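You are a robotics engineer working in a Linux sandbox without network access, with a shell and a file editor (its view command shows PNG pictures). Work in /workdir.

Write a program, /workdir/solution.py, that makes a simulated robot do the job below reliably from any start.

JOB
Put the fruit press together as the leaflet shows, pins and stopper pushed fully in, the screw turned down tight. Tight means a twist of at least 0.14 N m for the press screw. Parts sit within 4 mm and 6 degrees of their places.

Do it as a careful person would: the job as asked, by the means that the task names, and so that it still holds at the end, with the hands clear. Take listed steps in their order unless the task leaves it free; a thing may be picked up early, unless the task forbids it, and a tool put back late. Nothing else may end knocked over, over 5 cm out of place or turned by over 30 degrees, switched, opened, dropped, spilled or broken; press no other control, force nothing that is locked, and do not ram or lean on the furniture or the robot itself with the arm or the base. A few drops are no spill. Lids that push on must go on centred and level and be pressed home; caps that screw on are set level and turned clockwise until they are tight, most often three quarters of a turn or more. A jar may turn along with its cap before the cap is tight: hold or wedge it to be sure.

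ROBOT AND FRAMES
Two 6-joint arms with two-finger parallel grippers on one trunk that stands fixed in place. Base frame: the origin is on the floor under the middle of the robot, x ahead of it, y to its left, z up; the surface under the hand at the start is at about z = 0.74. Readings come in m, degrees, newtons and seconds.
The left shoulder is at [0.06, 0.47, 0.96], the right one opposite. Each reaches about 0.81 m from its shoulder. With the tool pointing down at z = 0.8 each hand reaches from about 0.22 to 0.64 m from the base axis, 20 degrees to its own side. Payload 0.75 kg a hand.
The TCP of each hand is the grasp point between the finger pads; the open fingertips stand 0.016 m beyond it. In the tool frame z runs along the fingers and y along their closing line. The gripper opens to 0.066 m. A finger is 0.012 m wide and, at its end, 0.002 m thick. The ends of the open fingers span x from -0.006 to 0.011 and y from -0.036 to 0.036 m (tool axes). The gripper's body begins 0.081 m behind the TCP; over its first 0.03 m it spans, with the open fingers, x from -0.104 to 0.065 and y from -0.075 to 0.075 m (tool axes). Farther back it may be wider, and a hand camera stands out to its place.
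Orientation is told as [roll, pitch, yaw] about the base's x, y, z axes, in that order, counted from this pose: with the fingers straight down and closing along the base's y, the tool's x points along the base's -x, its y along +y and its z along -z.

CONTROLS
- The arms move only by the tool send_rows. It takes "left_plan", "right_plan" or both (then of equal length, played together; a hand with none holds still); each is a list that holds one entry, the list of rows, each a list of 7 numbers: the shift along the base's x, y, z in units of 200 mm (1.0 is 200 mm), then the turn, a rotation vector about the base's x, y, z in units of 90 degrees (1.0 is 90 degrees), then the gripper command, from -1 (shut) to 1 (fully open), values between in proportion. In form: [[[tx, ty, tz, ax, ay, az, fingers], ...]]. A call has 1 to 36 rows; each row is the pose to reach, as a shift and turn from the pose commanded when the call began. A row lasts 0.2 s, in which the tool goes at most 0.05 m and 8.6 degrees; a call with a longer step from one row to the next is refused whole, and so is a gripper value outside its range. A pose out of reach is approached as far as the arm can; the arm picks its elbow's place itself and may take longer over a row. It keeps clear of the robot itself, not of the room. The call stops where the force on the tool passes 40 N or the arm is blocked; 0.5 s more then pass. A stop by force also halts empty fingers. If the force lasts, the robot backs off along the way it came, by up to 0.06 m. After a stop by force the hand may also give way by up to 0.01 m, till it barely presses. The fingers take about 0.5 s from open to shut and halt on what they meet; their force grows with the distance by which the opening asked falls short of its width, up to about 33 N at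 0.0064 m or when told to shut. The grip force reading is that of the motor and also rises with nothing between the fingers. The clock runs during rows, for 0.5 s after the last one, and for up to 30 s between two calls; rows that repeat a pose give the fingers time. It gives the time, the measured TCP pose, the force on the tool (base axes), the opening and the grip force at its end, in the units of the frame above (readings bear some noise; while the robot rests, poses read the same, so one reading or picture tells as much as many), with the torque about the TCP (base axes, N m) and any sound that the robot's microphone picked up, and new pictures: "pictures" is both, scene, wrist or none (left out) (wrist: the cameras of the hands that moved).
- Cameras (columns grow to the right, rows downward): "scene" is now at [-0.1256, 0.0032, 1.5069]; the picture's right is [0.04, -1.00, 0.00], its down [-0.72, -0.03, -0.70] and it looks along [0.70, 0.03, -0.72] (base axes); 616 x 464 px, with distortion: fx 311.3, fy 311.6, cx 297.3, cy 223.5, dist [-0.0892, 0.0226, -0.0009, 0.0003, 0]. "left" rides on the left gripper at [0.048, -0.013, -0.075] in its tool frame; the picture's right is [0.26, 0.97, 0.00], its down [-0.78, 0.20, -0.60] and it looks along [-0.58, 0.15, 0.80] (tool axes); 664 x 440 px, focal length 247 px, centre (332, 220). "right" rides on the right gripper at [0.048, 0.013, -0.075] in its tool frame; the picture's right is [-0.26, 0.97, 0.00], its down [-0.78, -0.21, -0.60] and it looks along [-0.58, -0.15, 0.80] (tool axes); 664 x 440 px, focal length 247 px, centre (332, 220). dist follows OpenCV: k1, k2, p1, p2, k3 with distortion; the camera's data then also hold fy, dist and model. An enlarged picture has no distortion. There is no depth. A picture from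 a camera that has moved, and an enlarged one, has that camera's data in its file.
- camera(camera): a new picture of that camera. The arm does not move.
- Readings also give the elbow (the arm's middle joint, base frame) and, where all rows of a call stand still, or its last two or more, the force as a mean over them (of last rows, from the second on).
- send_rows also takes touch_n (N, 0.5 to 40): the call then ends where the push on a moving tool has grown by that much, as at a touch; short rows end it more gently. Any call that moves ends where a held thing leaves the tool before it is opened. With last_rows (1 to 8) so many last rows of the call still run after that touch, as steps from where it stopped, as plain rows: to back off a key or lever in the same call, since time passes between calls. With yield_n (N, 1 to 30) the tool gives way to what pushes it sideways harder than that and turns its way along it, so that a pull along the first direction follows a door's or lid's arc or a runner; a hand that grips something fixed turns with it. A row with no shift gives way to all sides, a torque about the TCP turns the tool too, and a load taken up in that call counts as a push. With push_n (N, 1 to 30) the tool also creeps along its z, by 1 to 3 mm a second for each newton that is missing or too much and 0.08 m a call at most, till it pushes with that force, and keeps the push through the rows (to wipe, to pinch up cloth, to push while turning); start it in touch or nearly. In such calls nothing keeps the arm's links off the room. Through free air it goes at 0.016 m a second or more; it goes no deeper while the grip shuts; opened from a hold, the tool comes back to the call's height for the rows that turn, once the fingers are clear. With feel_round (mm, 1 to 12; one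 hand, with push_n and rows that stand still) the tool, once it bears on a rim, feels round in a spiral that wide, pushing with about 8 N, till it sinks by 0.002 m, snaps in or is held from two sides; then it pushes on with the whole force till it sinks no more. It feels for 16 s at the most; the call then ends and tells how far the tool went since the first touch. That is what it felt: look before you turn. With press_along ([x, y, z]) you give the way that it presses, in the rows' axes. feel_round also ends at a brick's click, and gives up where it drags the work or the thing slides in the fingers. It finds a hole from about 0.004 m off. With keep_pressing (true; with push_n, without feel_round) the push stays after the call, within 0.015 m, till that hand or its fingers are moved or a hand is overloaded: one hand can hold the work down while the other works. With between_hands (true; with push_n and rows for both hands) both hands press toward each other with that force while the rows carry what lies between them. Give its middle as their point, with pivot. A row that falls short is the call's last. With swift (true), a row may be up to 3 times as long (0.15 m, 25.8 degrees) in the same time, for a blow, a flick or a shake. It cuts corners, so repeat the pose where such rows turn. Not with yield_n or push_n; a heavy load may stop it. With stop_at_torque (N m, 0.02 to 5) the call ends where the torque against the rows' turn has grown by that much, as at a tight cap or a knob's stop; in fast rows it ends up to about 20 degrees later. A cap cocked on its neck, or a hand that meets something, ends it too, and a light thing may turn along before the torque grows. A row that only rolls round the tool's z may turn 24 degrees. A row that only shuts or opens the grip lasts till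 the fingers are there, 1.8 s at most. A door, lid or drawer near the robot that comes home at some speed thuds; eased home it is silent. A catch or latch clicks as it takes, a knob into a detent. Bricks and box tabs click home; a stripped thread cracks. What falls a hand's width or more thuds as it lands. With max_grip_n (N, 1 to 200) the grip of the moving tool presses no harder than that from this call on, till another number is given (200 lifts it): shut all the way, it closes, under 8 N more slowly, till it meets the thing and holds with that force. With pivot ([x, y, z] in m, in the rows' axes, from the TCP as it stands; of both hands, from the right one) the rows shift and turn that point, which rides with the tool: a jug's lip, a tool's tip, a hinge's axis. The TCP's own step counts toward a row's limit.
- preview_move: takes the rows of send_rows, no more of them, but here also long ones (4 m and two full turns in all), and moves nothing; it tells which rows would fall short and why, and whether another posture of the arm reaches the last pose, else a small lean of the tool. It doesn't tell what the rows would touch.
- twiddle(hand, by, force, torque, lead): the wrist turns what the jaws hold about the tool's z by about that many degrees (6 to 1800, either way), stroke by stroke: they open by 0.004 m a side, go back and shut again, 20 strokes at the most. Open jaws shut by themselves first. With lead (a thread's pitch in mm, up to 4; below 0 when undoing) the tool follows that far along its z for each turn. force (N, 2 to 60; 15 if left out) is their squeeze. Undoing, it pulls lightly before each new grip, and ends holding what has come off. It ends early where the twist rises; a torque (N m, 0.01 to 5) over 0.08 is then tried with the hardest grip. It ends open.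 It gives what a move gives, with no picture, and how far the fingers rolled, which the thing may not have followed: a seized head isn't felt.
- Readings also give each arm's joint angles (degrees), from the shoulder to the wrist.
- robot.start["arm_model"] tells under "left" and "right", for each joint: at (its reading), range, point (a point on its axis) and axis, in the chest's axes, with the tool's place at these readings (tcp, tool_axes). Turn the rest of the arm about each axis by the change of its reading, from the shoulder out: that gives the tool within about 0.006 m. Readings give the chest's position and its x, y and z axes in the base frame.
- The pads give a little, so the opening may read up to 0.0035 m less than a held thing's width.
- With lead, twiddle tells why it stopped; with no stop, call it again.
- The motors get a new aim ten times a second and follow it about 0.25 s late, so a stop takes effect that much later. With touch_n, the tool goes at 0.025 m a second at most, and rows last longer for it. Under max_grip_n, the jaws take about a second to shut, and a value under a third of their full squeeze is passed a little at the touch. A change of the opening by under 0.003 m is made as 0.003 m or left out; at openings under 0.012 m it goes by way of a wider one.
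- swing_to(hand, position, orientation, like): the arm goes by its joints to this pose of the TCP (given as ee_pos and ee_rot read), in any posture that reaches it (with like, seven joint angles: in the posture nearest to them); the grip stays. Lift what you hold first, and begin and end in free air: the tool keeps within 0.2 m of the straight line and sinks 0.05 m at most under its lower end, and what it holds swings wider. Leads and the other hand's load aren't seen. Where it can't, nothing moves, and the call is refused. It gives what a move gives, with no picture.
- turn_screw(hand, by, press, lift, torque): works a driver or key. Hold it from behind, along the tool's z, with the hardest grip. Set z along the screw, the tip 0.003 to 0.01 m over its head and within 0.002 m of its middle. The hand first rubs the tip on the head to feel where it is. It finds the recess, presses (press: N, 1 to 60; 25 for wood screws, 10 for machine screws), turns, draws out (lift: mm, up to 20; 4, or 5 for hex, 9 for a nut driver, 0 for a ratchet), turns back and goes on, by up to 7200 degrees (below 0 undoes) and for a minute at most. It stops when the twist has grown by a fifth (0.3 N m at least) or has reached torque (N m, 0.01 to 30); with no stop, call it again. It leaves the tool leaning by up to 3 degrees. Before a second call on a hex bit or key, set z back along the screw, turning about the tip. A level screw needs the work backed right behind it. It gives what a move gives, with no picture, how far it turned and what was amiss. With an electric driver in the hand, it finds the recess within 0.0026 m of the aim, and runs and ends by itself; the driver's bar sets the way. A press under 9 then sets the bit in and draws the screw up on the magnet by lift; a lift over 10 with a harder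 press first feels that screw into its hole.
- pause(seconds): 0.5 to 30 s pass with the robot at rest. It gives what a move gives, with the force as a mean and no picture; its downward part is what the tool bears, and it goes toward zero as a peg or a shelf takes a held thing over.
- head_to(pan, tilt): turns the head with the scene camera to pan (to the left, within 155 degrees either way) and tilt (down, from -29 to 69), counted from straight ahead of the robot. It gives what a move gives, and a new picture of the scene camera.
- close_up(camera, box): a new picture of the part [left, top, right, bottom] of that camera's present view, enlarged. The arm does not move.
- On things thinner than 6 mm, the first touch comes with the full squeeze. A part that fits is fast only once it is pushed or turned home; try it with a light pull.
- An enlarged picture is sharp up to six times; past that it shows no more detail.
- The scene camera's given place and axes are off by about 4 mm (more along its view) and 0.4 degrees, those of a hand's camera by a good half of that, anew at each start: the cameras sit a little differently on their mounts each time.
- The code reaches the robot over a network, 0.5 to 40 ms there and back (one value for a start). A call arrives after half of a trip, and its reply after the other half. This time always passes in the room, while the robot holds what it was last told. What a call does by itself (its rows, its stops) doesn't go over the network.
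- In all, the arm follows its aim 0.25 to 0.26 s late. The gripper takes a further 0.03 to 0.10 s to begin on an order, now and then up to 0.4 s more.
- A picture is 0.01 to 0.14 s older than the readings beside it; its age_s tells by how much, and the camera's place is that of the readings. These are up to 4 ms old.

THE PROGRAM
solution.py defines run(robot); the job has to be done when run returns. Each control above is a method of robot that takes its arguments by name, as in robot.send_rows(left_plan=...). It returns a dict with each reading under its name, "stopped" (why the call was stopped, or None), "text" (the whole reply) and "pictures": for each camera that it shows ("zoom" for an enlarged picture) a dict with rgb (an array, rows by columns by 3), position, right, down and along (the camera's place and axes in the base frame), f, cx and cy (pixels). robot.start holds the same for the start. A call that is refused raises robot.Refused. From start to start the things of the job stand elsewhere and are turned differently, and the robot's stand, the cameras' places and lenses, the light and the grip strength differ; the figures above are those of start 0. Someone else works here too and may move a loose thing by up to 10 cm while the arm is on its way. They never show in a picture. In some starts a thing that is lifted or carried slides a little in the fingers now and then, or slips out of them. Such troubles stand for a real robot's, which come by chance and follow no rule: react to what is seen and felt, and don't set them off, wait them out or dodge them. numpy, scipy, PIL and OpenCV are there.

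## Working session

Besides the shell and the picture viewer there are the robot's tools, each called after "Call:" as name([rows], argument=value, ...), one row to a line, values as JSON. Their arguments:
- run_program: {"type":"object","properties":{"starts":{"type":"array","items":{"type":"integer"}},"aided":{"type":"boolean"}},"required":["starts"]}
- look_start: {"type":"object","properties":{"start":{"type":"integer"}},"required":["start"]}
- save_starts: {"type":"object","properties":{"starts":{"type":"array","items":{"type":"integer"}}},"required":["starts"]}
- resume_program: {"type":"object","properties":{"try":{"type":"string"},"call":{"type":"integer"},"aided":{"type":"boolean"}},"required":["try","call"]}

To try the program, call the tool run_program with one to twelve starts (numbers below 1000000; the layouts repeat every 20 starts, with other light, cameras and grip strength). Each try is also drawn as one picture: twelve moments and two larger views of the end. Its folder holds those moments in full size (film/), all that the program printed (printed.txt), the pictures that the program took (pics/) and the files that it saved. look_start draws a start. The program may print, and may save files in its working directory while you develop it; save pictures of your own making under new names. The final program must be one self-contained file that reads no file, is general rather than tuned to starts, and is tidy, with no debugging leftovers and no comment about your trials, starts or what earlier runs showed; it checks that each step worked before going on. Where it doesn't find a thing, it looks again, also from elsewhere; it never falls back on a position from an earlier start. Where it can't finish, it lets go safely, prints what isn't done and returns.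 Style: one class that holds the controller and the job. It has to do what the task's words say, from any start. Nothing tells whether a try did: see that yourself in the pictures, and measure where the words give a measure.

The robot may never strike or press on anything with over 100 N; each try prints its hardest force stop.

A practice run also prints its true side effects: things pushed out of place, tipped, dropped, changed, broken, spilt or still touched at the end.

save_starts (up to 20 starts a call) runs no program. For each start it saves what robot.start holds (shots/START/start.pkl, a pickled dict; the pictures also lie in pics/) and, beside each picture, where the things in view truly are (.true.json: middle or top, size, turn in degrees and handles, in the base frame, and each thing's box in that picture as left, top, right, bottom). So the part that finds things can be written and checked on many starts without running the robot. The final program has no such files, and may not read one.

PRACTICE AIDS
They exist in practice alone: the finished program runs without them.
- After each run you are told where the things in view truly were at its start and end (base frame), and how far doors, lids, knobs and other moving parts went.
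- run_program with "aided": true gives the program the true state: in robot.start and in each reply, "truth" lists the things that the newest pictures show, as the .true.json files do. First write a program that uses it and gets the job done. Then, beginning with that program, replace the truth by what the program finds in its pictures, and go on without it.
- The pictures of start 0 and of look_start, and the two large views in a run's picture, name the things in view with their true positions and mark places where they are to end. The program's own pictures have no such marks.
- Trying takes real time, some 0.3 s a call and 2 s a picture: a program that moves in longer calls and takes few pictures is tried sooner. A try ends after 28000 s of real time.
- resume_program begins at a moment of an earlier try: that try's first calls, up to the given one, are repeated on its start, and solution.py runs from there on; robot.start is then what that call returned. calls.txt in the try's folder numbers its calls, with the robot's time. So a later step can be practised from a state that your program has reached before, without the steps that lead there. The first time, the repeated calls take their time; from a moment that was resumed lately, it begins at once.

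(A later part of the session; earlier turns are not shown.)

```bash
cd /workdir && cat src/a_geometry.py
```

```text
"""Put the fruit press together with two soft arms.

Every thing is known by its shape. Its place, and the true place of each hand, is found by fitting
the edges of these shapes to the pictures. Poses are 4 x 4 matrices in the base frame, in metres.
"""
from collections import Counter
from contextlib import suppress
from itertools import chain, product
from types import SimpleNamespace as Record

import cv2
import numpy as np
from scipy.optimize import linear_sum_assignment
from scipy.spatial.transform import Rotation

MM = 0.001
TABLE = 0.74
UP = np.array([0.0, 0.0, 1.0])
STILL = np.zeros(3)
CELL = 0.003
BANDS = [np.array([0.52, y, TABLE]) for y in (-0.34, 0.03, 0.4)]


# ---------------------------------------------------------------- poses

def turn(axis, degrees):
    """The rotation matrix about the axis 'x', 'y' or 'z'."""
    c, s = np.cos(np.radians(degrees)), np.sin(np.radians(degrees))
    return np.array({'x': [[1, 0, 0], [0, c, -s], [0, s, c]],
                     'y': [[c, 0, s], [0, 1, 0], [-s, 0, c]],
                     'z': [[c, -s, 0], [s, c, 0], [0, 0, 1]]}[axis])


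def pose_of(position, axes):
    pose = np.eye(4)
    pose[:3, :3], pose[:3, 3] = axes, position
    return pose


def at(x=0, y=0, z=0, yaw=0, pitch=0, roll=0):
    """A pose given in millimetres and degrees."""
    return pose_of(np.array([x, y, z]) * MM, turn('z', yaw) @ turn('y', pitch) @ turn('x', roll))


def inverse(pose):
    return pose_of(-pose[:3, 3] @ pose[:3, :3], pose[:3, :3].T)


def carry(pose, points):
    """Points of a body in the frame in which its pose (or each of a stack of poses) is given."""
    return points @ np.swapaxes(pose[..., :3, :3], -1, -2) + pose[..., None, :3, 3]


def shifted(pose, shift):
    return pose_of(pose[:3, 3] + shift, pose[:3, :3])


def twisted(pose, twist):
    """The pose shifted by twist[:3] and turned about its own origin by twist[3:], in base axes."""
    return pose_of(pose[:3, 3] + twist[:3], Rotation.from_rotvec(twist[3:]).as_matrix() @ pose[:3, :3])


def twist_between(start, end):
    rotation = Rotation.from_matrix(end[:3, :3] @ start[:3, :3].T).as_rotvec()
    return np.r_[end[:3, 3] - start[:3, 3], rotation]


def gap(start, end):
    """How far two poses are apart, in millimetres and degrees."""
    twist = twist_between(start, end)
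    return np.linalg.norm(twist[:3]) / MM, np.degrees(np.linalg.norm(twist[3:]))


def spread(shift, angle, axes=np.eye(3)):
    """The twists by which a pose is uncertain, as columns; given in millimetres and degrees."""
    sizes = np.r_[np.broadcast_to(shift, 3) * MM, np.radians(np.broadcast_to(angle, 3))]
    return (np.kron(np.eye(2), axes) * sizes)[:, sizes > 0]


def unit(vector):
    return np.asarray(vector) / np.linalg.norm(vector)


def bearing(vector):
    return np.degrees(np.arctan2(vector[1], vector[0]))


def wrapped(degrees, period=360):
    return (degrees + period / 2) % period - period / 2


# ---------------------------------------------------------------- arms

SIDE = {'left': 1, 'right': -1}
OTHER = {'left': 'right', 'right': 'left'}
SHOULDER = {hand: np.array([0.06, 0.47 * side, 0.96]) for hand, side in SIDE.items()}
JOINT_SIGNS = {hand: np.array([-side, 1, 1, -side, 1, -side]) for hand, side in SIDE.items()}
UPPER_ARM, FOREARM, WRIST = np.array([0.0595, 0, 0.3]), 0.3, 0.1997
FINGERS_DOWN = np.diag([-1.0, 1.0, -1.0])
STIFFNESS = np.array([160, 170, 300, 42, 70, 14])
JOINT_RANGE = np.array([(-170, -100, 16, -171, 4, -172), (170, 67, 170, 171, 122, 172)])
OPEN = 0.066


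def tool_axes(heading, tilt, roll=0):
    """The tool, tilted from straight down toward a heading; at a roll of zero its camera is underneath."""
    return turn('z', heading) @ turn('y', -tilt) @ FINGERS_DOWN @ turn('z', roll)


def links(hand, joints):
    """The frames of the six links and of the tool, for joint angles in degrees."""
    upper = turn('z', joints[0]) @ turn('y', joints[1])
    fore = upper @ turn('y', joints[2] - 90)
    rolled = fore @ turn('x', joints[3])
    bent = rolled @ turn('y', joints[4])
    tool = bent @ turn('x', joints[5]) @ turn('y', 90)
    elbow = SHOULDER[hand] + upper @ UPPER_ARM
    wrist = elbow + FOREARM * fore[:, 0]
    return Record(tool=pose_of(wrist + WRIST * tool[:, 2], tool), upper=pose_of(SHOULDER[hand], upper),
                  fore=pose_of(elbow, fore), pivots=np.array([SHOULDER[hand]] * 2 + [elbow] + [wrist] * 3),
                  axes=np.array([UP, upper[:, 1], upper[:, 1], fore[:, 0], rolled[:, 1], tool[:, 2]]))


def jacobian(arm, point=None):
    """The twist of the tool, or of a point that rides on it, for a turn of one degree in each joint."""
    point = arm.tool[:3, 3] if point is None else point
    return np.radians(np.c_[np.cross(arm.axes, point - arm.pivots), arm.axes].T)


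def solve_arm(hand, pose):
    """The joint angles for a pose of the tool, the wrist always bent the same way; None if it is out of reach."""
    wrist = pose[:3, 3] - WRIST * pose[:3, 2] - SHOULDER[hand]
    upper, span = np.linalg.norm(UPPER_ARM), np.linalg.norm(wrist)
    if not 0.2 < span < upper + FOREARM - 0.001:
        return None
    crook = np.degrees(np.arctan2(UPPER_ARM[0], UPPER_ARM[2]))
    rise = np.arcsin(wrist[2] / span) + np.arccos((span ** 2 + upper ** 2 - FOREARM ** 2) / (2 * upper * span))
    bend = np.arccos((span ** 2 - upper ** 2 - FOREARM ** 2) / (2 * upper * FOREARM))
    waist, shoulder, elbow = bearing(wrist), 90 - crook - np.degrees(rise), np.degrees(bend) + crook
    rest = (turn('z', waist) @ turn('y', shoulder + elbow - 90)).T @ pose[:3, :3] @ turn('y', -90)
    roll, pitch, spin = np.degrees([np.arctan2(rest[1, 0], -rest[2, 0]), np.arccos(np.clip(rest[0, 0], -1, 1)),
                                    np.arctan2(rest[0, 1], rest[0, 2])])
    joints = np.array([waist, shoulder, elbow, roll, pitch, spin])
    return joints if (np.clip(joints, *JOINT_RANGE) == joints).all() else None


def joint_give(arm, force, point):
    """By how many degrees each joint gives way to a force at a point."""
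    return np.degrees(np.cross(arm.axes, point - arm.pivots) @ force / STIFFNESS)


def joint_play(arm, weight=0.0):
    """By how many degrees each joint sags under the arm and its load, and by how many friction holds it back."""
    tool = arm.tool[:3, :3] * 0.1
    levers = np.array([arm.pivots[2] - arm.pivots[1], arm.pivots[3] - arm.pivots[2], tool[:, 2], tool[:, 0]])
    softness = np.array([[0, 0, 0, 0], [3.57, 2.41, 1.9, -0.6], [0, 1.1, 1.2, -0.4],
                         [0, 0, 4.3, -1.2], [0, 0, 1.9, -1.3], [0, 0, 0, -1.3]])
    sag = (arm.axes * (softness @ np.cross(levers, -UP))).sum(axis=1) + joint_give(arm, -weight * UP, arm.tool[:3, 3])
    return sag, np.array([0.16, 0.53 + 0.5 * abs(sag[1]), 0.43, 0.18, 0.24, 0.16])


# ---------------------------------------------------------------- shapes, in millimetres

def lines(corners, closed=False):
    """Straight edges from corner to corner."""
    corners = np.array(corners, float) * MM
    features = []
    for a, b in zip(corners, np.roll(corners, -1, axis=0)[:None if closed else -1]):
        count = int(np.clip(np.linalg.norm(b - a) / 0.005, 3, 16))
        share = 0.05 + 0.9 * (np.arange(count)[:, None] + 0.5) / count
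        features.append(('edge', np.eye(4), (a + share * (b - a), np.tile((b - a) / count, (count, 1)))))
    return features


def ring(radius, z, half_angle=180):
    """A round edge about the z axis, or the part of it that lies about the x axis."""
    count = int(np.clip(radius * half_angle / 130, 16 if half_angle == 180 else 7, 80))
    step = np.radians(2 * half_angle / count)
    angle = (np.arange(count) + 0.5 - count / 2) * step
    radial = radius * MM * np.c_[np.cos(angle), np.sin(angle), 0 * angle]
    return [('edge', np.eye(4), (radial + z * MM * UP, step * np.cross(UP, radial)))]


def frame(half_x, half_y, z):
    return lines([(-half_x, -half_y, z), (half_x, -half_y, z), (half_x, half_y, z), (-half_x, half_y, z)], True)


def barrel(radius, low, high):
    """The outline of a round body about the z axis."""
    return [('barrel', np.eye(4), np.array([radius, low, high]) * MM)]


def tube(radius, low, high, bore=-1000):
    """Round matter about the z axis."""
    return [('solid', at(z=(low + high) / 2), np.r_[np.array([radius, radius, (high - low) / 2, bore]) * MM, 1])]


def block(x, y, z):
    """Matter that fills three ranges."""
    ranges = np.array([x, y, z], float)
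    return [('solid', at(*ranges.mean(axis=1)), np.r_[np.ptp(ranges, axis=1) / 2 * MM, -1, 0])]


def box(half_x, half_y, low, high):
    posts = [lines([(x, y, low), (x, y, high)])[0] for x in (-half_x, half_x) for y in (-half_y, half_y)]
    return block((-half_x, half_x), (-half_y, half_y), (low, high)) + frame(half_x, half_y, high) + posts


def rod(radius, low, high):
    return tube(radius, low, high) + barrel(radius, low, high)


def placed(pose, features):
    return [(kind, pose @ own, data) for kind, own, data in features]


def shape(colour, features):
    """Gather features into arrays: edges, outlines, solids, points on the solids and points within them."""
    edges = [(carry(pose, data[0]), data[1] @ pose[:3, :3].T) for kind, pose, data in features if kind == 'edge']
    solids = [(pose, data) for kind, pose, data in features if kind == 'solid']
    skin, core = [], []
    for pose, (x, y, z, bore, is_round) in solids:
        ticks = [np.linspace(-half, half, int(half / 0.007) + 2) for half in (x, y, z)]
        if is_round:
            angle = np.linspace(0, 2 * np.pi, int(x / 0.002) + 6, endpoint=False)
            skin.append(carry(pose, np.array([(x * np.cos(a), x * np.sin(a), h) for a in angle for h in ticks[2]])))
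        else:
            grid = np.stack(np.meshgrid(*ticks), axis=-1).reshape(-1, 3)
            skin.append(carry(pose, grid[(abs(abs(grid) - (x, y, z)) < 1e-9).sum(axis=1) >= 2]))
        reach = (x + bore) / 2 / x if bore > 0 else 0.6
        star = np.array([(1, 0, 0.6), (-1, 0, 0.6), (0, 1, -0.6), (0, -1, -0.6)]) * (reach * x, reach * y, z)
        core.append(carry(pose, star))
    return Record(colour=colour, barrels=[(pose, data) for kind, pose, data in features if kind == 'barrel'],
                  points=np.concatenate([edge[0] for edge in edges] + [np.zeros((0, 3))]),
                  steps=np.concatenate([edge[1] for edge in edges] + [np.zeros((0, 3))]),
                  frames=np.array([pose for pose, _ in solids]), sizes=np.array([size for _, size in solids]),
                  skin=np.concatenate(skin), core=np.concatenate(core))


PLATFORM, SLOT_FLOOR, SOCKET_TOP, SOCKET_FLOOR = 36.1, 24.1, 74, 24
STAVE_RADIUS, STAVE_SHOULDER, STAVE_TOP = 60.8, 87.8, 115
CAP_TOP, BAR_HEIGHT, FINGERTIP = 179, 98, np.array([3.6, 0, 15.3])
LEAD, CRANK, TIGHTENING_FORCE = 0.008, 0.04, 10
SPOUT = at(-152.9, 0, 32.2, pitch=90)
PIN_HOLES = [at(-12.5, y, 60.4, pitch=90) for y in (-98, 98)]
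POCKETS = [at(x, y, 4) for x in (-30, 30) for y in (96, 32, -32, -96)]
HOLDERS = {f'stave {k}': ('rack', pocket) for k, pocket in enumerate(POCKETS)}
HOLDERS |= {'yoke': ('stand', at(z=4)), 'screw': ('block', at(z=4))}
HOLDERS |= {name: ('cradle', at(14.4, y, 21, pitch=90)) for name, y in (('pin 0', 42), ('pin 1', 0), ('stopper', -42))}
STEPS = ('wide hoop', 'narrow hoop', 'plunger', 'cap', 'yoke', 'pin 0', 'pin 1', 'screw')
PARTS = (*(f'stave {k}' for k in range(8)), *STEPS, 'stopper')
ATTEMPTS = 12


def base_shape():
    parts = tube(126.7, 0, 44.1, 120.6) + ring(126.7, 44.1) + ring(120.6, 44.1) + tube(121, 0, 22)
    parts += tube(76.9, 22, PLATFORM, 68.5) + tube(53.2, 22, PLATFORM) + ring(76.9, PLATFORM)
    slot = lines([(x, y, PLATFORM) for x, y in ((65.4, -20.15), (53.25, -20.15), (53.25, 20.15), (65.4, 20.15))])
    for k in range(8):
        parts += placed(at(yaw=22.5 + 45 * k), slot + ring(68.5, PLATFORM, 15))
    for y, hole in zip((-98, 98), PIN_HOLES):
        parts += placed(at(y=y), box(12.5, 14.9, 30, SOCKET_TOP) + frame(7.7, 10.8, SOCKET_TOP))
        parts += placed(hole, ring(4.6, 0))
    parts += placed(SPOUT, rod(10.4, 0, 24) + ring(10.4, 0) + ring(7.6, 0))
    foot = lines([(130, -11.6, 5.2), (146.1, -11.6, 5.2), (146.1, 11.6, 5.2), (130, 11.6, 5.2)])
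    for k in range(4):
        parts += placed(at(yaw=45 + 90 * k), foot + block((126, 146), (-11.6, 11.6), (0, 5.2)))
    return shape('red', parts)


def stave_shape():
    """A stave stands on its origin; x is the way that its round face looks."""
    parts = []
    for radius, low, high in ((67.6, 0, STAVE_SHOULDER), (62.5, STAVE_SHOULDER, STAVE_TOP)):
        side = np.sqrt(radius ** 2 - 19.4 ** 2)
        outline = [(side, -19.4), (54, -19.4), (54, 19.4), (side, 19.4)]
        parts += block((54, side), (-19.4, 19.4), (low, high)) + block((side, radius - 0.7), (-10, 10), (low, high))
        for x, y in outline:
            parts += lines([(x, y, low), (x, y, high)])
        parts += ring(radius, high, 16)
        if low == 0:
            parts += lines([(x, y, 0) for x, y in outline]) + ring(radius, 0, 16)
        else:
            parts += lines([(x, y, high) for x, y in outline])
    return shape('warm', placed(at(-STAVE_RADIUS), parts))


def hoop_shape(colour, outer, inner, height):
    rims = ring(outer, height) + ring(inner, height) + ring(outer, 0) + ring(inner, 0)
    return shape(colour, tube(outer, 0, height, inner) + barrel(outer, 0, height) + rims)


def yoke_shape():
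    """The yoke stands on its origin, its legs on the x axis."""
    half = placed(at(98), box(9.7, 6.95, 0, 182)[:1] + frame(9.7, 6.95, 0))
    half += block((18, 80), (-6.95, 6.95), (200.6, 222.2))
    half += placed(at(87.5, 0, 201.4, pitch=45), block((-17, 17), (-6.95, 6.95), (-11, 11)))
    for y in (-6.95, 6.95):
        half += lines([(107.7, y, 0), (107.7, y, 202.1), (82.2, y, 222.2), (19, y, 222.2)])
        half += lines([(88.3, y, 0), (88.3, y, 180.7), (72.2, y, 200.6), (19, y, 200.6)])
    nut = rod(18, 198.7, 224.6) + ring(18, 198.7) + ring(18, 224.6) + ring(10, 224.6)
    return shape('red', half + placed(at(yaw=180), half) + nut)


def screw_shape():
    """The screw stands on its tip, its bar along the y axis."""
    hub = rod(15, 86, 107) + ring(15, 86) + ring(15, 107) + ring(12, 110)
    arm = placed(at(z=98, roll=90), rod(5.9, 15, 50) + tube(8.3, 50, 63) + barrel(8.6, 54.5, 57.5))
    return shape('any', hub + rod(7.6, 0, 86) + arm + placed(at(yaw=180), arm))


def pin_shape(shank):
    """A pin or the stopper: its origin is the middle of its shank, z the way that it is pushed."""
    head = rod(9, -33, -12) + ring(7, -35) + ring(9, -33) + ring(9, -12)
    return shape('warm', head + rod(shank, -12, 12))


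def cradle_shape():
    """Each pin has a saddle for its head and a notched post for its shank."""
    parts = box(27.2, 64.6, 0, 5.2)
    for y, notch in ((42, 4.5), (0, 4.5), (-42, 6.5)):
        parts += block((-20.5, 2), (y - 7, y + 7), (5, 12)) + block((7.5, 14.5), (y - notch, y + notch), (5, 21.5 - notch))
        for side in (1, -1):
            parts += block((7.5, 14.5), sorted((y + side * notch, y + side * (notch + 4))), (5, 21))
    return shape('warm', parts)


def finger_shape(side):
    """A finger in the tool frame of a shut gripper."""
    def edge(*corners):
        return lines([(x, side * y, z) for x, y, z in corners])

    parts = edge((8, -0.1, 15.2), (-0.9, -0.1, 15.3), (-24.1, 6.3, -49.3))
    parts += edge((8.9, 2.8, 14.7), (16.1, 17.5, -20.5))
    for x, y, z in (((-3, 9), (0, 4), (8, 15.5)), ((-7, 11), (1, 8), (-3, 8)), ((-12, 14), (2, 14), (-17, -3)),
                    ((-18, 18), (3, 22), (-34, -17)), ((-25, 28), (5, 38), (-81, -34))):
        parts += block(x, sorted(side * value for value in y), z)
    form = shape('any', parts)
    blade = [(x, side * y, 15.5 - back) for back in (0, 3, 6, 10, 14, 19, 25, 32, 40, 48, 56)
             for x in np.linspace(-1.5 - 0.36 * back, 9 + 0.2 * back, 3 + back // 18)
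             for y in np.linspace(0.05 * back, 2.8 + 0.42 * back, 2 + back // 24)]
    form.skin = np.r_[np.array(blade) * MM, form.skin[form.skin[:, 2] < -0.04]]
    return form


def hand_shape(side):
    parts = block((-28, 28), (-75, 75), (-108, -81)) + block((-28, 28), (-32, 32), (-215, -108))
    parts += block((-104, -58), (-23, 23), (-128, -81)) + block((-58, -28), (-20, 20), (-135, -105))
    parts += block((43, 66), sorted((-3 * side, -27 * side)), (-97, -73))
    return shape('any', parts)


SHAPES = {
    'base': base_shape(),
    'rack': shape('warm', box(47.8, 127.9, 0, 15.6)),
    'leaflet': shape('any', placed(at(130, pitch=30), block((0, 100), (-220, 330), (0, 300)))),
    'stand': shape('warm', box(121.7, 19.9, 0, 45.8)),
    'block': shape('warm', box(21.8, 21.8, 0, 46.1) + ring(8.5, 46.1)),
    'cradle': cradle_shape(),
    'stave': stave_shape(),
    'wide hoop': hoop_shape('any', 72.3, 69.6, 26),
    'narrow hoop': hoop_shape('any', 67.9, 64.9, 16),
    'plunger': shape('warm', rod(52.1, 1, 14.1) + ring(52.1, 14.1) + ring(50.1, 16.1) + ring(52.1, 1)
                     + rod(15, 14.1, 133) + ring(15, 133) + ring(13, 135)),
    'cap': shape('warm', rod(19.6, 0, 20) + ring(19.6, 20) + ring(19.6, 0) + ring(16.2, 0)),
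    'yoke': yoke_shape(),
    'screw': screw_shape(),
    'pin': pin_shape(3.85),
    'stopper': pin_shape(5.9),
    'trunk': shape('any', block((-100, 175), (-600, 600), (740, 845))),
    'upper arm': shape('any', block((-25, 70), (-30, 30), (0, 330))),
    'forearm': shape('any', block((-20, 320), (-32, 32), (-28, 28))),
}


def grasps(width, opening, place, headings, tilts, bother=0.0, reach=0, rolls=(0, 180)):
    """Poses of the tool on a part; the place lies so far beyond the tool's point, toward the fingertips."""
    return [Record(pose=pose_of(np.array(place) * MM, tool_axes(heading, tilt, roll)) @ at(-reach / 3, 0, -reach),
                   width=width * MM, opening=opening * MM, bother=bother + 0.3 * (roll == 180))
            for heading in headings for tilt in tilts for roll in rolls]


SLANTS = range(10, 71, 10)
GRASPS = {
    'stave': grasps(8.5, 26, (-2.5, 0, 108), (90, -90), SLANTS) + grasps(8.5, 26, (-2.5, 0, 112), (90, -90), SLANTS, 0.5)
    + grasps(38.8, 52, (-4, 0, 104), (0,), range(40, 81, 10), 0.2)
    + grasps(38.8, 52, (-4, 0, 107), (0,), range(40, 81, 10), 0.5, 5)
    + grasps(38.8, 52, (-2.5, 0, 108.5), (0,), range(40, 71, 10), 1, 12)
    + grasps(38.8, 52, (-2.5, 0, 109), (0,), range(40, 71, 10), 1.5, 15),
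    'wide hoop': grasps(2.7, 26, (71, 0, 22), (90, -90), SLANTS[:4], reach=10),
    'narrow hoop': grasps(3, 26, (66.4, 0, 12.5), (90, -90), SLANTS[:4], reach=10),
    'plunger': grasps(30, 56, (0, 0, 124), (0,), SLANTS),
    'cap': grasps(39.2, 60, (0, 0, 13), (0,), SLANTS, reach=7),
    'yoke': grasps(25.9, 52, (0, 0, 211.6), range(45, 136, 10), (90,), rolls=(90, -90)),
    'screw': grasps(30, 54, (0, 0, 97), (80, 90, 100), range(50, 91, 10))
    + grasps(15.2, 36, (0, 0, 64), range(-40, 41, 10), range(65, 91, 5), 0.5, 5),
    'pin': grasps(18, 38, (0, 0, -24), (0,), range(150, 59, -10), reach=7)
    + grasps(18, 38, (0, 0, -24), (0,), range(150, 59, -10), 0.5, 11),
}
GRASPS['stopper'] = GRASPS['pin']
RESCUES = {
    'stave': sum((grasps(38.8, 56, (x, 0, z), (heading,), range(40, 141, 10), 2 + (76 - z) / 20, reach)
                  for heading, x in ((0, -1.4), (180, -2.4)) for reach in (9, 12) for z in (76, 48, 20)), [])
    + grasps(13.6, 32, (0, 0, 72), (90, -90), range(40, 141, 10), 2, 0),
    'plunger': grasps(30, 54, (0, 0, 105), (0,), range(40, 141, 10), 2, 6),
    'cap': grasps(39.2, 60, (0, 0, 8), (0,), range(80, 171, 10), 2, 9),
    'screw': grasps(15.2, 36, (0, 0, 64), range(-60, 61, 15), range(70, 131, 10), 2, 9),
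    'pin': grasps(18, 38, (0, 0, -24), (0,), (170, 50, 40), 2, 11)
    + grasps(18, 26, (0, 0, -24), (0,), range(50, 131, 20), 2, 11),
}
RESCUES['stopper'] = RESCUES['pin']
TURNS = {kind: range(0, 360, 15) for kind in GRASPS} | {'stave': (0,), 'yoke': (0, 180), 'screw': (0, 180)}
WEIGHTS = {'stave': 0.3, 'wide hoop': 1.2, 'narrow hoop': 0.7, 'plunger': 1.0, 'yoke': 3.4, 'screw': 1.2}


LOOSENESS = {'pin': ((0.7, 0.7, 1.5), (3, 3, 0)), 'stopper': ((0.7, 0.7, 1.5), (3, 3, 0)),
             'stave': ((0.8, 0.6, 0.5), (0.8, 3, 1)), 'yoke': ((0.8, 0.8, 0.7), (1, 0.3, 0.3)),
             'screw': ((1, 1, 1.5), (1, 1, 8)), 'plunger': ((1.3, 1.3, 0.5), (0.4, 0.4, 0))}


def rested(kind, pose):
    """A part turned as in this pose, with its middle over the origin and its lowest point level with it."""
    skin = carry(pose, SHAPES[kind].skin)
    return shifted(pose, -np.r_[skin[:, :2].mean(axis=0), skin[:, 2].min()])


def stances(kind, pitches, spins=(0,)):
    """Poses of a part that is tipped by these angles toward every side."""
    return [rested(kind, at(yaw=yaw, pitch=pitch) @ at(yaw=spin)) for pitch, spin in product(pitches, spins)
            for yaw in (range(0, 360, 15) if pitch % 180 else (0,))]


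def twins(kind, pose):
    """The poses in which a part fills nearly the same room, turned over about its middle."""
    skin = SHAPES[kind].skin
    middle = pose_of((skin.min(axis=0) + skin.max(axis=0)) / 2, np.eye(3))
    flips = product((0, 180) if kind == 'stave' else (0,), (0, 180) if kind in ('stave', 'cap', 'pin', 'stopper') else (0,))
    return [pose @ middle @ at(yaw=yaw, pitch=pitch) @ inverse(middle) for yaw, pitch in flips]


def postures(kind, pose):
    """The poses that a part may take without leaving what it stands in."""
    if kind == 'screw':
        return [pose @ at(yaw=yaw) for yaw in range(0, 180, 15)]
    return [pose @ at(pitch=lean) for lean in ((0, 8, -8) if kind == 'stave' else (0,))]


FACING = [at(yaw=yaw) for yaw in range(-40, 41, 10)]
STEADY = {'stave': stances('stave', (90,), (0, 180)), 'plunger': stances('plunger', (0, 107)),
          'cap': stances('cap', (0, 180, 90)), 'yoke': stances('yoke', (87,), (90, -90)),
          'screw': stances('screw', (94,), (0, 180)), 'pin': stances('pin', (90,)), 'stopper': stances('stopper', (90,)),
          'wide hoop': stances('wide hoop', (0,)), 'narrow hoop': stances('narrow hoop', (0,))}
PROPPED = {'stave': stances('stave', (10, 40, 70, 110, 140, 170), (0, 180)) + stances('stave', (65, 90, 115), (90, -90)),
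           'plunger': stances('plunger', (20, 45, 70, 90, 125)), 'cap': stances('cap', (30, 60, 120, 150)),
           'yoke': stances('yoke', (15, 40, 65, 110), (90, 60, 120)),
           'screw': stances('screw', (20, 45, 70, 94, 120), (0, 45, 90, 135)),
           'pin': stances('pin', (0, 45, 70, 110, 135)), 'stopper': stances('stopper', (0, 45, 70, 110, 135)),
           'wide hoop': stances('wide hoop', (15, 35, 60, 90)), 'narrow hoop': stances('narrow hoop', (15, 35, 60, 90))}


def seat(pose, depth, least, play, axis=-UP, lead=0, most=None, turns=None, snug='', tries=6):
    """A place for a part, and how it goes in along the axis, in millimetres.

    Depths count from the mouth, where the part begins to have so little play: that of the place, and the least and
    most for letting go. Before the mouth it may have to be led in over some way. The fingers may brush things of
    the snug kind.
    """
    most = min(depth, least + 12) if most is None else most
    return Record(pose=pose, axis=axis, depth=depth * MM, least=least * MM, most=most * MM, play=play * MM,
                  lead=lead * MM, turns=turns, snug=snug, tries=tries)


def squared(meant, tool):
    """How a part moves as the fingers of this tool shut on it, when the grasp was meant to have that pose."""
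    middle = tool[:3, 1] * ((tool[:3, 3] - meant[:3, 3]) @ tool[:3, 1])
    return twisted(meant, np.r_[middle, np.cross(meant[:3, 1], tool[:3, 1])]) @ inverse(meant)


def cheapest(options):
    return min(options, key=lambda option: option.cost, default=Record(cost=np.inf))


def kind_of(name):
    return name.rstrip(' 0123456789')


def distances(points, frames, sizes):
    """The distance of each point from each solid, below zero within it."""
    local = abs(np.einsum('nmi,mij->nmj', points[:, None] - frames[:, :3, 3], frames[:, :3, :3], optimize=True))
    over = local - sizes[:, :3]
    radius, is_round = np.hypot(local[..., 0], local[..., 1]), sizes[:, 4] > 0
    over[..., 0] = np.where(is_round, np.maximum(radius - sizes[:, 0], sizes[:, 3] - radius), over[..., 0])
    over[..., 1] = np.where(is_round, -1, over[..., 1])
    return np.linalg.norm(np.maximum(over, 0), axis=2) + np.minimum(over.max(axis=2), 0)


def hidden(points, eye, frames, sizes):
    """Which points a solid hides from the eye."""
    rays = eye - points
    way = rays / np.linalg.norm(rays, axis=1)[:, None]
    centres = frames[:, :3, 3] - eye
    ray, solid = np.nonzero((centres ** 2).sum(axis=1) - (way @ centres.T) ** 2 < (sizes[:, :3] ** 2).sum(axis=1))
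    start = np.einsum('ni,nij->nj', points[ray] - frames[solid, :3, 3], frames[solid, :3, :3])
    step = np.einsum('ni,nij->nj', rays[ray], frames[solid, :3, :3]) + 1e-12
    size = sizes[solid] - np.array([1, 1, 1, -1, 0]) * 0.3 * MM
    walls = np.array([(-size[:, :3] - start) / step, (size[:, :3] - start) / step])
    enter, leave = np.maximum(walls.min(axis=0).max(axis=1), 0), np.minimum(walls.max(axis=0).min(axis=1), 1)
    pace = (step[:, :2] ** 2).sum(axis=1)
    nearest = -(start[:, :2] * step[:, :2]).sum(axis=1) / pace
    miss = ((start[:, :2] + nearest[:, None] * step[:, :2]) ** 2).sum(axis=1)
    outer, inner = (np.sqrt(np.maximum(np.maximum(radius, 0) ** 2 - miss, 0) / pace) for radius in size[:, [0, 3]].T)
    enter = np.where(size[:, 4] > 0, np.maximum(enter, nearest - outer), enter)
    leave = np.where(size[:, 4] > 0, np.minimum(leave, nearest + outer), leave)
    in_bore = (enter >= nearest - inner) & (leave <= nearest + inner)
    return np.isin(np.arange(len(points)), ray[(leave > enter) & ~in_bore])


# ---------------------------------------------------------------- pictures

def colour_masks(rgb):
    """Where a picture is red, and where it has the colour of wood or brass."""
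    red, green, blue = np.log(cv2.blur(rgb, (3, 3)) + 6.0).transpose(2, 0, 1)
    return {'red': (red - green > 0.62) & (green - blue < 0.45), 'any': np.ones(red.shape, bool),
            'warm': (red - blue > 0.25) & (green - blue > 0.16) & (red - green < 0.3 + (green - blue))}


def edge_distances(rgb, gate):
    """For eight directions, the distance of each pixel from an edge of that direction within the gate."""
    smooth = cv2.GaussianBlur(16 * np.sqrt(rgb.astype(np.float32)), (0, 0), 1.0)
    across, down = (cv2.Sobel(smooth, -1, *order) for order in ((1, 0), (0, 1)))
    best = (across ** 2 + down ** 2).argmax(axis=2)[..., None]
    across, down = (np.take_along_axis(slope, best, 2)[..., 0] for slope in (across, down))
    edges = cv2.Canny((4 * across).astype(np.int16), (4 * down).astype(np.int16), 45, 80, L2gradient=True)
    rows, columns = np.nonzero((edges > 0) & gate)
    direction = np.arctan2(down[rows, columns], across[rows, columns]) * 8 / np.pi
    maps = []
    for k in range(8):
        free = np.ones(edges.shape, np.uint8)
        chosen = abs(wrapped(direction - k, 8)) < 0.9
        free[rows[chosen], columns[chosen]] = 0
        maps.append(np.minimum(cv2.distanceTransform(free, cv2.DIST_L2, 3), 99))
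    return np.array(maps)


def pixels(image, where):
    """The values of an image at the nearest pixels."""
    column, row = (np.clip(where[..., k] + 0.5, 0, image.shape[1 - k] - 1).astype(int) for k in (0, 1))
    return image[row, column]


def nearest_edges(image, gate, where, normals, radius):
    """How far along each normal the likeliest edge lies, and how strong it is."""
    offsets = np.arange(-radius - 1, radius + 1.01, 0.5)
    scan = where[:, None] + offsets[:, None] * normals[:, None]
    profile = 0
    for aside in (-1.5, 0, 1.5):
        line = (scan + aside * normals[:, None, ::-1] * (1, -1)).astype(np.float32)
        profile = profile + cv2.remap(image, line[..., 0], line[..., 1], cv2.INTER_LINEAR) / 3
    slope = np.linalg.norm(profile[:, 2:] - profile[:, :-2], axis=2)
    before, middle, after = slope[:, :-2], slope[:, 1:-1], slope[:, 2:]
    peaks = (middle >= before) & (middle > after) & (middle > 2.5) & pixels(gate, scan[:, 2:-2])
    merit = peaks * np.sqrt(np.minimum(middle, 30)) * np.exp(-1.4 * (offsets[2:-2] / radius) ** 2)
    best = np.arange(len(where)), merit.argmax(axis=1)
    fine = 0.25 * (before - after)[best] / np.minimum((before - 2 * middle + after)[best], -1e-6)
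    return offsets[2:-2][best[1]] + np.clip(fine, -0.3, 0.3), middle[best] * peaks[best]
```

```bash
cd /workdir && cat src/b_vision.py src/c_search.py
```

```text
class PressBuilder:
    """Sees the parts, moves the arms and builds the press."""

    def __init__(self, robot):
        self.robot = robot
        self.random = np.random.default_rng(1)
        self.pose, self.shape, self.parent = {}, {}, {}
        self.arms, self.done, self.tried = {}, {}, Counter()
        self.lost, self.strayed, self.shaken = set(), set(), set()
        self.ready = self.tight = False
        for hand, side in SIDE.items():
            self.arms[hand] = Record(joints=None, read=None, width=OPEN, aim=None, grip=OPEN, holds=None, held_width=0.0,
                                     way_back=UP, error=np.zeros(30), doubt=np.eye(30), trim=np.zeros(6), adrift=False,
                                     post=None)
            along, right = unit([-0.5767, 0.1528 * side, 0.8025]), unit([0.256 * side, 0.9667, 0])
            down = unit(np.cross(along, right))
            mount = pose_of([0.0476, -0.0128 * side, -0.0746], np.array([np.cross(down, along), down, along]).T)
            self.add(hand, hand_shape(side), np.eye(4))
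            self.add(hand + ' camera', None, mount, hand)
            self.add(hand + ' grip', None, np.eye(4), hand)
            for finger in (1, -1):
                self.add(f'{hand} finger {finger}', finger_shape(finger), np.eye(4), hand)
            for link in ('upper arm', 'forearm'):
                self.add(f'{hand} {link}', SHAPES[link], np.eye(4))
        self.add('trunk', SHAPES['trunk'], np.eye(4))
        self.note(robot.start)

    # ------------------------------------------------------------ the model of the room

    def add(self, name, form, pose, parent=None):
        self.pose[name], self.parent[name] = pose, parent
        if form is not None:
            self.shape[name] = form

    def family(self, name):
        """A body and all that rides on it."""
        riders = [self.family(child) for child, parent in self.parent.items() if parent == name]
        return sum(riders, [name])

    def put(self, name, pose):
        change = pose @ inverse(self.pose[name])
        for member in self.family(name)[1:]:
            self.pose[member] = change @ self.pose[member]
        self.pose[name] = pose

    def things(self):
        """The bodies that are not part of the robot."""
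        return [name for name in self.shape if name.split()[0] not in SIDE]

    def others(self, name):
        """The things that do not belong to this one."""
        return [thing for thing in self.things() if thing not in self.family(name)]

    def visible(self, name):
        """Those of a body's family that have edges to see."""
        return [member for member in self.family(name) if member in self.shape and len(self.shape[member].points)]

    def solids(self, names):
        frames = [self.pose[name] @ self.shape[name].frames for name in names]
        sizes = [self.shape[name].sizes for name in names]
        return np.concatenate(frames + [np.zeros((0, 4, 4))]), np.concatenate(sizes + [np.zeros((0, 5))])

    def outline(self, name, eye):
        """Points on the edges of a body as seen from the eye, and the step along the edge at each."""
        form, pose = self.shape[name], self.pose[name]
        points, steps = [carry(pose, form.points)], [form.steps @ pose[:3, :3].T]
        for own, (radius, low, high) in form.barrels:
            axes = pose @ own
            x, y, _ = carry(inverse(axes), eye[None])[0]
            count = int(np.clip((high - low) / 0.004, 2, 12))
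            heights = low + (high - low) * (np.arange(count) + 0.5) / count
            for sign in (1, -1):
                angle = np.arctan2(y, x) + sign * np.arccos(min(1, radius / (np.hypot(x, y) + 1e-9)))
                points.append(carry(axes, np.outer(heights, UP) + radius * np.array([np.cos(angle), np.sin(angle), 0])))
                steps.append(np.tile(axes[:3, 2] * (high - low) / count, (count, 1)))
        return np.concatenate(points), np.concatenate(steps)

    # ------------------------------------------------------------ seeing

    def view_of(self, camera, picture):
        rgb = np.ascontiguousarray(picture['rgb'])
        view = Record(camera=camera, eye=camera + ' camera', f=picture['f'], rgb=rgb, maps={},
                      centre=np.array([picture['cx'], picture['cy']]), size=np.array(rgb.shape[1::-1]),
                      image=cv2.GaussianBlur(rgb.astype(np.float32), (0, 0), 0.7), colours=colour_masks(rgb))
        view.gates = {colour: cv2.dilate(mask.astype(np.uint8), np.ones((7, 7))) > 0
                      for colour, mask in view.colours.items()}
        return view

    def look(self, camera, points=None, margin=0.012):
        """A picture from a camera, enlarged to the given points as far as that stays sharp."""
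        if points is None:
            return self.view_of(camera, self.robot.camera(camera=camera)['pictures'][camera])
        lens = self.robot.start['pictures'][camera]
        size = np.array(lens['rgb'].shape[1::-1])
        local = carry(inverse(self.pose[camera + ' camera']), np.asarray(points))
        depth = np.maximum(local[:, 2:], 0.03)
        slopes = local[:, :2] / depth
        squares = (slopes ** 2).sum(axis=1)[:, None]
        bend = lens['dist'][:2] if lens.get('dist') is not None else (0, 0)
        where = lens['f'] * slopes * (1 + bend[0] * squares + bend[1] * squares ** 2) + (lens['cx'], lens['cy'])
        border = lens['f'] * margin / depth
        low, high = np.clip([(where - border).min(axis=0), (where + border).max(axis=0)], 0, size)
        half = size * np.clip(((high - low) / size).max(), 1 / 6, 0.99) / 2
        middle = np.clip((low + high) / 2, half, size - half)
        reply = self.robot.close_up(camera=camera, box=np.r_[middle - half, middle + half].tolist())
        return self.view_of(camera, reply['pictures']['zoom'])

    def project(self, view, points):
        """Where points lie in a view, and how far ahead of the camera."""
        eye = self.pose[view.eye]
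        local = (points - eye[:3, 3]) @ eye[:3, :3]
        return view.centre + view.f * local[..., :2] / np.maximum(local[..., 2:], 0.005), local[..., 2]

    def finger_mask(self, view):
        """The part of a hand camera's picture that its own fingers cover."""
        mask = np.zeros(view.size[::-1], np.uint8)
        blade = np.array([(8.5, -0.5, 16), (-1.5, -0.5, 16), (9.5, 3.5, 16), (-25, 6, -50), (22, 5, -43),
                          (21, 27, -43), (-25, 27, -50)])
        knuckle = np.array([(x, y, z) for x, z in ((21, -42), (27, -46), (30, -54), (-26, -52), (-26, -81))
                            for y in (5, 41)])
        for finger in (1, -1):
            for piece in (blade, knuckle):
                corners = carry(self.pose[f'{view.camera} finger {finger}'], piece * (1, finger, 1) * MM)
                hull = cv2.convexHull(self.project(view, corners)[0].astype(np.int32))
                cv2.fillConvexPoly(mask, hull, 1)
        return cv2.dilate(mask, np.ones((7, 7))) > 0

    def samples(self, view, names):
        """The points on the edges of these bodies that a view should show, and how they move in it."""
        eye = self.pose[view.eye]
        outlines = [self.outline(name, eye[:3, 3]) for name in names]
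        points, steps = (np.concatenate(column) for column in zip(*outlines))
        owner = np.repeat(np.arange(len(names)), [len(outline[0]) for outline in outlines])
        where, depth = self.project(view, points)
        along = self.project(view, points + steps)[0] - self.project(view, points - steps)[0]
        length = np.linalg.norm(along, axis=1) / 2
        keep = (depth > 0.015) & (length > 0.3) & ((where > 3) & (where < view.size - 4)).all(axis=1)
        if view.camera in SIDE and not names[0].startswith(view.camera):
            keep &= ~pixels(self.finger_mask(view), where)
        screens = [name for name in self.shape if name != 'leaflet' and not name.startswith(view.camera)]
        keep[keep] = ~hidden(points[keep], eye[:3, 3], *self.solids(screens))
        where, depth = where[keep], depth[keep]
        slopes = (where - view.centre) / view.f
        motion = (eye[:3, :2].T - slopes[..., None] * eye[:3, 2]) * (view.f / depth)[:, None, None]
        return Record(view=view, names=names, points=points[keep], owner=owner[keep], where=where, motion=motion,
                      steps=along[keep] / 2, normals=along[keep, ::-1] * (0.5, -0.5) / length[keep, None],
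                      weights=np.minimum(length[keep] / 4, 1),
                      level=abs(steps[keep, 2]) < 0.5 * np.linalg.norm(steps[keep], axis=1),
                      colours=np.array([self.shape[name].colour for name in names])[owner[keep]])

    def sensitivity(self, seen, free):
        """How the samples move in their picture with each of the free twists."""
        columns = []
        for name, twists in free.items():
            family = self.family(name)
            sign = np.isin(seen.names, family)[seen.owner] - float(seen.view.eye in family)
            lever = (seen.points - self.pose[name][:3, 3])[:, None]
            moves = np.concatenate([seen.motion, np.cross(lever, seen.motion)], axis=2)
            columns.append(sign[:, None, None] * moves @ twists)
        return np.concatenate(columns, axis=2)

    def edge_gaps(self, view, colour, where, normals):
        """How far it is from these pixels to the next edge of like direction."""
        if colour not in view.maps:
            view.maps[colour] = edge_distances(view.rgb, view.gates[colour])
        direction = np.round(np.arctan2(normals[..., 1], normals[..., 0]) * 8 / np.pi).astype(int) % 8
        spot = np.clip(where + 0.5, 0, view.size - 1).astype(int)
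        return view.maps[colour][direction, spot[..., 1], spot[..., 0]]

    def nudge(self, free, amounts):
        for name, twists in free.items():
            self.put(name, twisted(self.pose[name], twists @ amounts[:twists.shape[1]]))
            amounts = amounts[twists.shape[1]:]

    def hunt(self, views, free, names):
        """The amounts of the free twists that bring most edges onto edges, searched at random from coarse to fine."""
        groups = []
        for view in views:
            seen = self.samples(view, names)
            moves = self.sensitivity(seen, free)
            useful = seen.weights * (abs(moves).max(axis=(1, 2)) > 0.05)
            chosen = self.random.random(len(useful)) < useful * 260 / max(useful.sum(), 260)
            for colour in set(seen.colours[chosen]):
                part = chosen & (seen.colours == colour)
                groups.append((view, colour, seen.where[part], seen.normals[part], moves[part].astype(np.float32)))
        size = sum(twists.shape[1] for twists in free.values())
        if not groups:
            return np.zeros(size)
        across = np.concatenate([np.einsum('ni,nik->nk', group[3], group[4]) for group in groups])
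        metric = across.T @ across / len(across)
        blur = np.clip(np.sqrt(np.trace(metric)) / 3, 1.5, 9)
        trials = self.random.normal(0, 1.3, (3000, size))
        trials[0] = 0
        for _ in range(6):
            score = -1.5 * (trials ** 2).sum(axis=1)
            for view, colour, where, normals, moves in groups:
                moved = where + (trials.astype(np.float32) @ moves.reshape(-1, size).T).reshape(len(trials), -1, 2)
                score += (1 / (1 + (self.edge_gaps(view, colour, moved, normals) / blur) ** 2)).sum(axis=1)
            best = trials[np.argsort(-score)[:40]]
            noise = np.linalg.cholesky(np.linalg.inv(2 * np.eye(size) + metric / (0.6 * blur) ** 2))
            trials = np.r_[best, np.repeat(best, 20, axis=0) + self.random.normal(size=(800, size)) @ noise.T]
            blur = max(0.6 * blur, 1.2)
        return best[0]

    def fit(self, views, free, names=None, hunt=True):
        """Move the free bodies, within their spreads, until the edges of the named ones lie on those in the views.

        Returns for each named body how many of its edge points were in view and what share of them was met.
        """
        names = names or self.things()
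        amounts = np.zeros(sum(twists.shape[1] for twists in free.values()))
        if hunt:
            amounts = self.hunt(views, free, names)
            self.nudge(free, amounts)
        for radius in (4, 3, 2, 2):
            rows, misses, weights, owners, shown, level = [], [], [], [], [], []
            for view in views:
                seen = self.samples(view, names)
                miss, strength = np.zeros((2, len(seen.where)))
                for colour in set(seen.colours):
                    part = seen.colours == colour
                    miss[part], strength[part] = nearest_edges(view.image, view.gates[colour], seen.where[part],
                                                               seen.normals[part], radius)
                rows.append(np.einsum('ni,nik->nk', seen.normals, self.sensitivity(seen, free)))
                misses.append(miss)
                weights.append(seen.weights * np.minimum(strength / 12, 1))
                owners.append(seen.owner)
                shown.append(seen.weights)
                level.append(seen.level)
            rows, misses, weights, owners, shown = map(np.concatenate, (rows, misses, weights, owners, shown))
            step = np.zeros_like(amounts)
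            for scale in np.geomspace(radius / 2, radius / 5, 6):
                trust = weights / (1 + ((misses - rows @ step) / scale) ** 2)
                normal = rows.T @ (rows * trust[:, None]) + np.eye(len(step))
                step = np.linalg.solve(normal, rows.T @ (trust * misses) - amounts)
            self.nudge(free, step)
            amounts = amounts + step
        met = shown * (weights > 0) * (abs(misses - rows @ step) < 0.8)
        result = Record(amount={}, share={}, doubt={})
        for index, name in enumerate(names):
            result.amount[name] = shown[owners == index].sum()
            result.share[name] = met[owners == index].sum() / (result.amount[name] + 3)
        result.met, result.overall = met.sum(), met.sum() / (shown.sum() + 3)
        result.shown, result.evidence = shown.sum(), met.sum() - 0.4 * shown.sum()
        result.level_evidence = (met - 0.4 * shown) @ np.concatenate(level)
        covariance = np.linalg.inv(normal)
        for name, twists in free.items():
            count = twists.shape[1]
            result.doubt[name] = twists @ covariance[:count, :count] @ twists.T
            covariance = covariance[count:, count:]
        return result


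    def looseness(self, name):
        """The twists by which a thing that nothing holds may be off its known pose."""
        sizes = (2.5, 3) if name in self.strayed else LOOSENESS.get(kind_of(name), (1.2, (1.5, 1.5, 0)))
        return spread(*sizes if kind_of(name) in GRASPS else ((1, 1, 0), (0, 0, 0.5)), self.pose[name][:3, :3])

    def match(self, views, name):
        """How well a body meets the views just where it is known to be."""
        pose = self.pose[name]
        result = self.fit(views, {name: spread(0.01, 0.01)}, self.visible(name), hunt=False)
        self.put(name, pose)
        return result

    def review(self, views, name, guesses, enough=0.8):
        """Fit a thing from each of these poses, keep the best fit and return it."""
        found = []
        for pose in guesses:
            self.put(name, pose)
            result = self.fit(views, {name: self.looseness(name)}, self.visible(name))
            found.append((result.evidence - 2 * bool(found), result, self.pose[name]))
            if result.overall > enough and result.met > 40:
                break
        _, result, pose = max(found, key=lambda match: match[0])
        self.put(name, pose)
        return result

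    def unexplained(self, view, name):
        """The view without the edges that belong to other things."""
        known = np.zeros(view.size[::-1], np.uint8)
        seen = self.samples(view, self.others(name))
        ends = np.stack([seen.where - 0.6 * seen.steps, seen.where + 0.6 * seen.steps], axis=1)
        cv2.polylines(known, list(ends.round().astype(np.int32)), False, 1, 3)
        return Record(**vars(view) | {'maps': {}, 'gates': {colour: gate & (known == 0)
                                                            for colour, gate in view.gates.items()}})

    def relief(self, name, corner, size):
        """How high the other things rise over the table, in square cells that begin at a corner."""
        cells = np.stack(np.meshgrid(*[np.arange(0, side, CELL) for side in size], [0], indexing='ij'), axis=-1)
        heights = np.zeros(cells.shape[:2])
        for frame, sizes in zip(*self.solids([thing for thing in self.others(name) if thing != 'leaflet'])):
            inside = distances(cells.reshape(-1, 3) + [*corner, frame[2, 3]], frame[None], sizes[None]) < -MM
            top = frame[2, 3] + abs(frame[2, :3]) @ sizes[:3] - TABLE
            heights = np.maximum(heights, top * inside.reshape(heights.shape))
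        return heights

    def search(self, name, views, middle, reach, stances, tries, highest=MM):
        """Look for a thing that rests in one of these stances on whatever lies within reach of the middle.

        Returns the best matches, each as its merit and its pose. The model is left as it was.
        """
        known, family = self.pose[name], self.visible(name)
        self.put(name, at())
        views, border = [self.unexplained(view, name) for view in views], np.add(reach, (0.16, 0.16))
        heights = self.relief(name, middle[:2] - border, 2 * border)
        step = np.clip(3 * np.linalg.norm(self.pose[views[0].eye][:3, 3] - middle) / views[0].f, 0.003, 0.005)
        ticks = [np.arange(-half, half + 1e-6, step) for half in np.broadcast_to(reach, 2)]
        grid = np.stack(np.meshgrid(*ticks, [0]), axis=-1).reshape(-1, 3)
        leads = []
        for stance in stances:
            self.put(name, shifted(stance, middle))
            feet = self.random.permutation(self.bounds(name) - middle)[:50]
            under = np.clip((feet[:, :2] + grid[:, None, :2] + border) / CELL + 0.5, 0, np.subtract(heights.shape, 1))
            rise = np.maximum(heights[tuple(under.astype(int).T)].T - feet[:, 2], 0).max(axis=1)
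            shifts = (grid + rise[:, None] * UP)[rise < highest]
            shifts = shifts[self.colour_shares(views, family, shifts, 6).mean(axis=0) > 0.4]
            colour = self.colour_shares(views, family, shifts, 40).mean(axis=0)
            shifts, colour = shifts[colour > 0.5], colour[colour > 0.5]
            if len(shifts):
                score = colour + 2 * np.mean([self.edge_share(view, family, shifts) for view in views], axis=0) - shifts[:, 2]
                leads += [(score[k], shifted(self.pose[name], shifts[k])) for k in np.argsort(-score)[:100]]
        leads.sort(key=lambda lead: -lead[0])
        tried, found = [], []
        for _, pose in leads:
            if len(tried) < tries and all(max(np.divide(gap(pose, other), (12, 25))) > 1 for other in tried):
                tried.append(pose)
                self.put(name, pose)
                doubt = spread((3, 3, 0), (0, 0, 6 * (len(stances) > 1))) if pose[2, 2] > 0.999 else spread(3, 7)
                result = self.fit(views, {name: doubt}, family)
                merit = result.overall * self.colour_shares(views, family, np.zeros((1, 3)), 40).max()
                found.append((merit * min(1, result.shown / 25), self.pose[name]))
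        self.put(name, known)
        return sorted(found, key=lambda match: -match[0])

    def colour_shares(self, views, names, shifts, count):
        """For each view and each shift of these bodies, the share of their inner points that has the right colour."""
        shares = []
        for colour in {self.shape[name].colour for name in names} - {'any'}:
            core = np.concatenate([carry(self.pose[name], self.shape[name].core) for name in names
                                   if self.shape[name].colour == colour])
            core = core[np.unique(np.linspace(0, len(core) - 1, count).astype(int))] + shifts[:, None]
            shares.append([pixels(view.colours[colour], self.project(view, core)[0]).mean(axis=1) for view in views])
        return np.mean(shares, axis=0) if shares else np.ones((len(views), len(shifts)))

    def edge_share(self, view, names, shifts):
        """For each shift of these bodies, about which share of their edges lies on edges of the view."""
        eye = self.pose[view.eye][:3, 3] - np.median(shifts, axis=0)
        shares = []
        for name in names:
            points, steps = self.outline(name, eye)
            chosen = self.random.permutation(np.flatnonzero(~hidden(points, eye, *self.solids(names))))
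            chosen = chosen[:max(20, 90 // len(names))]
            where = self.project(view, points[chosen] + shifts[:, None])[0]
            along = self.project(view, points[chosen] + steps[chosen] + shifts[:, None])[0] - where
            gaps = self.edge_gaps(view, self.shape[name].colour, where, along[..., ::-1] * (1, -1))
            inside = ((where > 0) & (where < view.size)).all(axis=2)
            shares.append(inside / (1 + (gaps / 2.5) ** 2))
        return np.concatenate(shares, axis=1).mean(axis=1)
```

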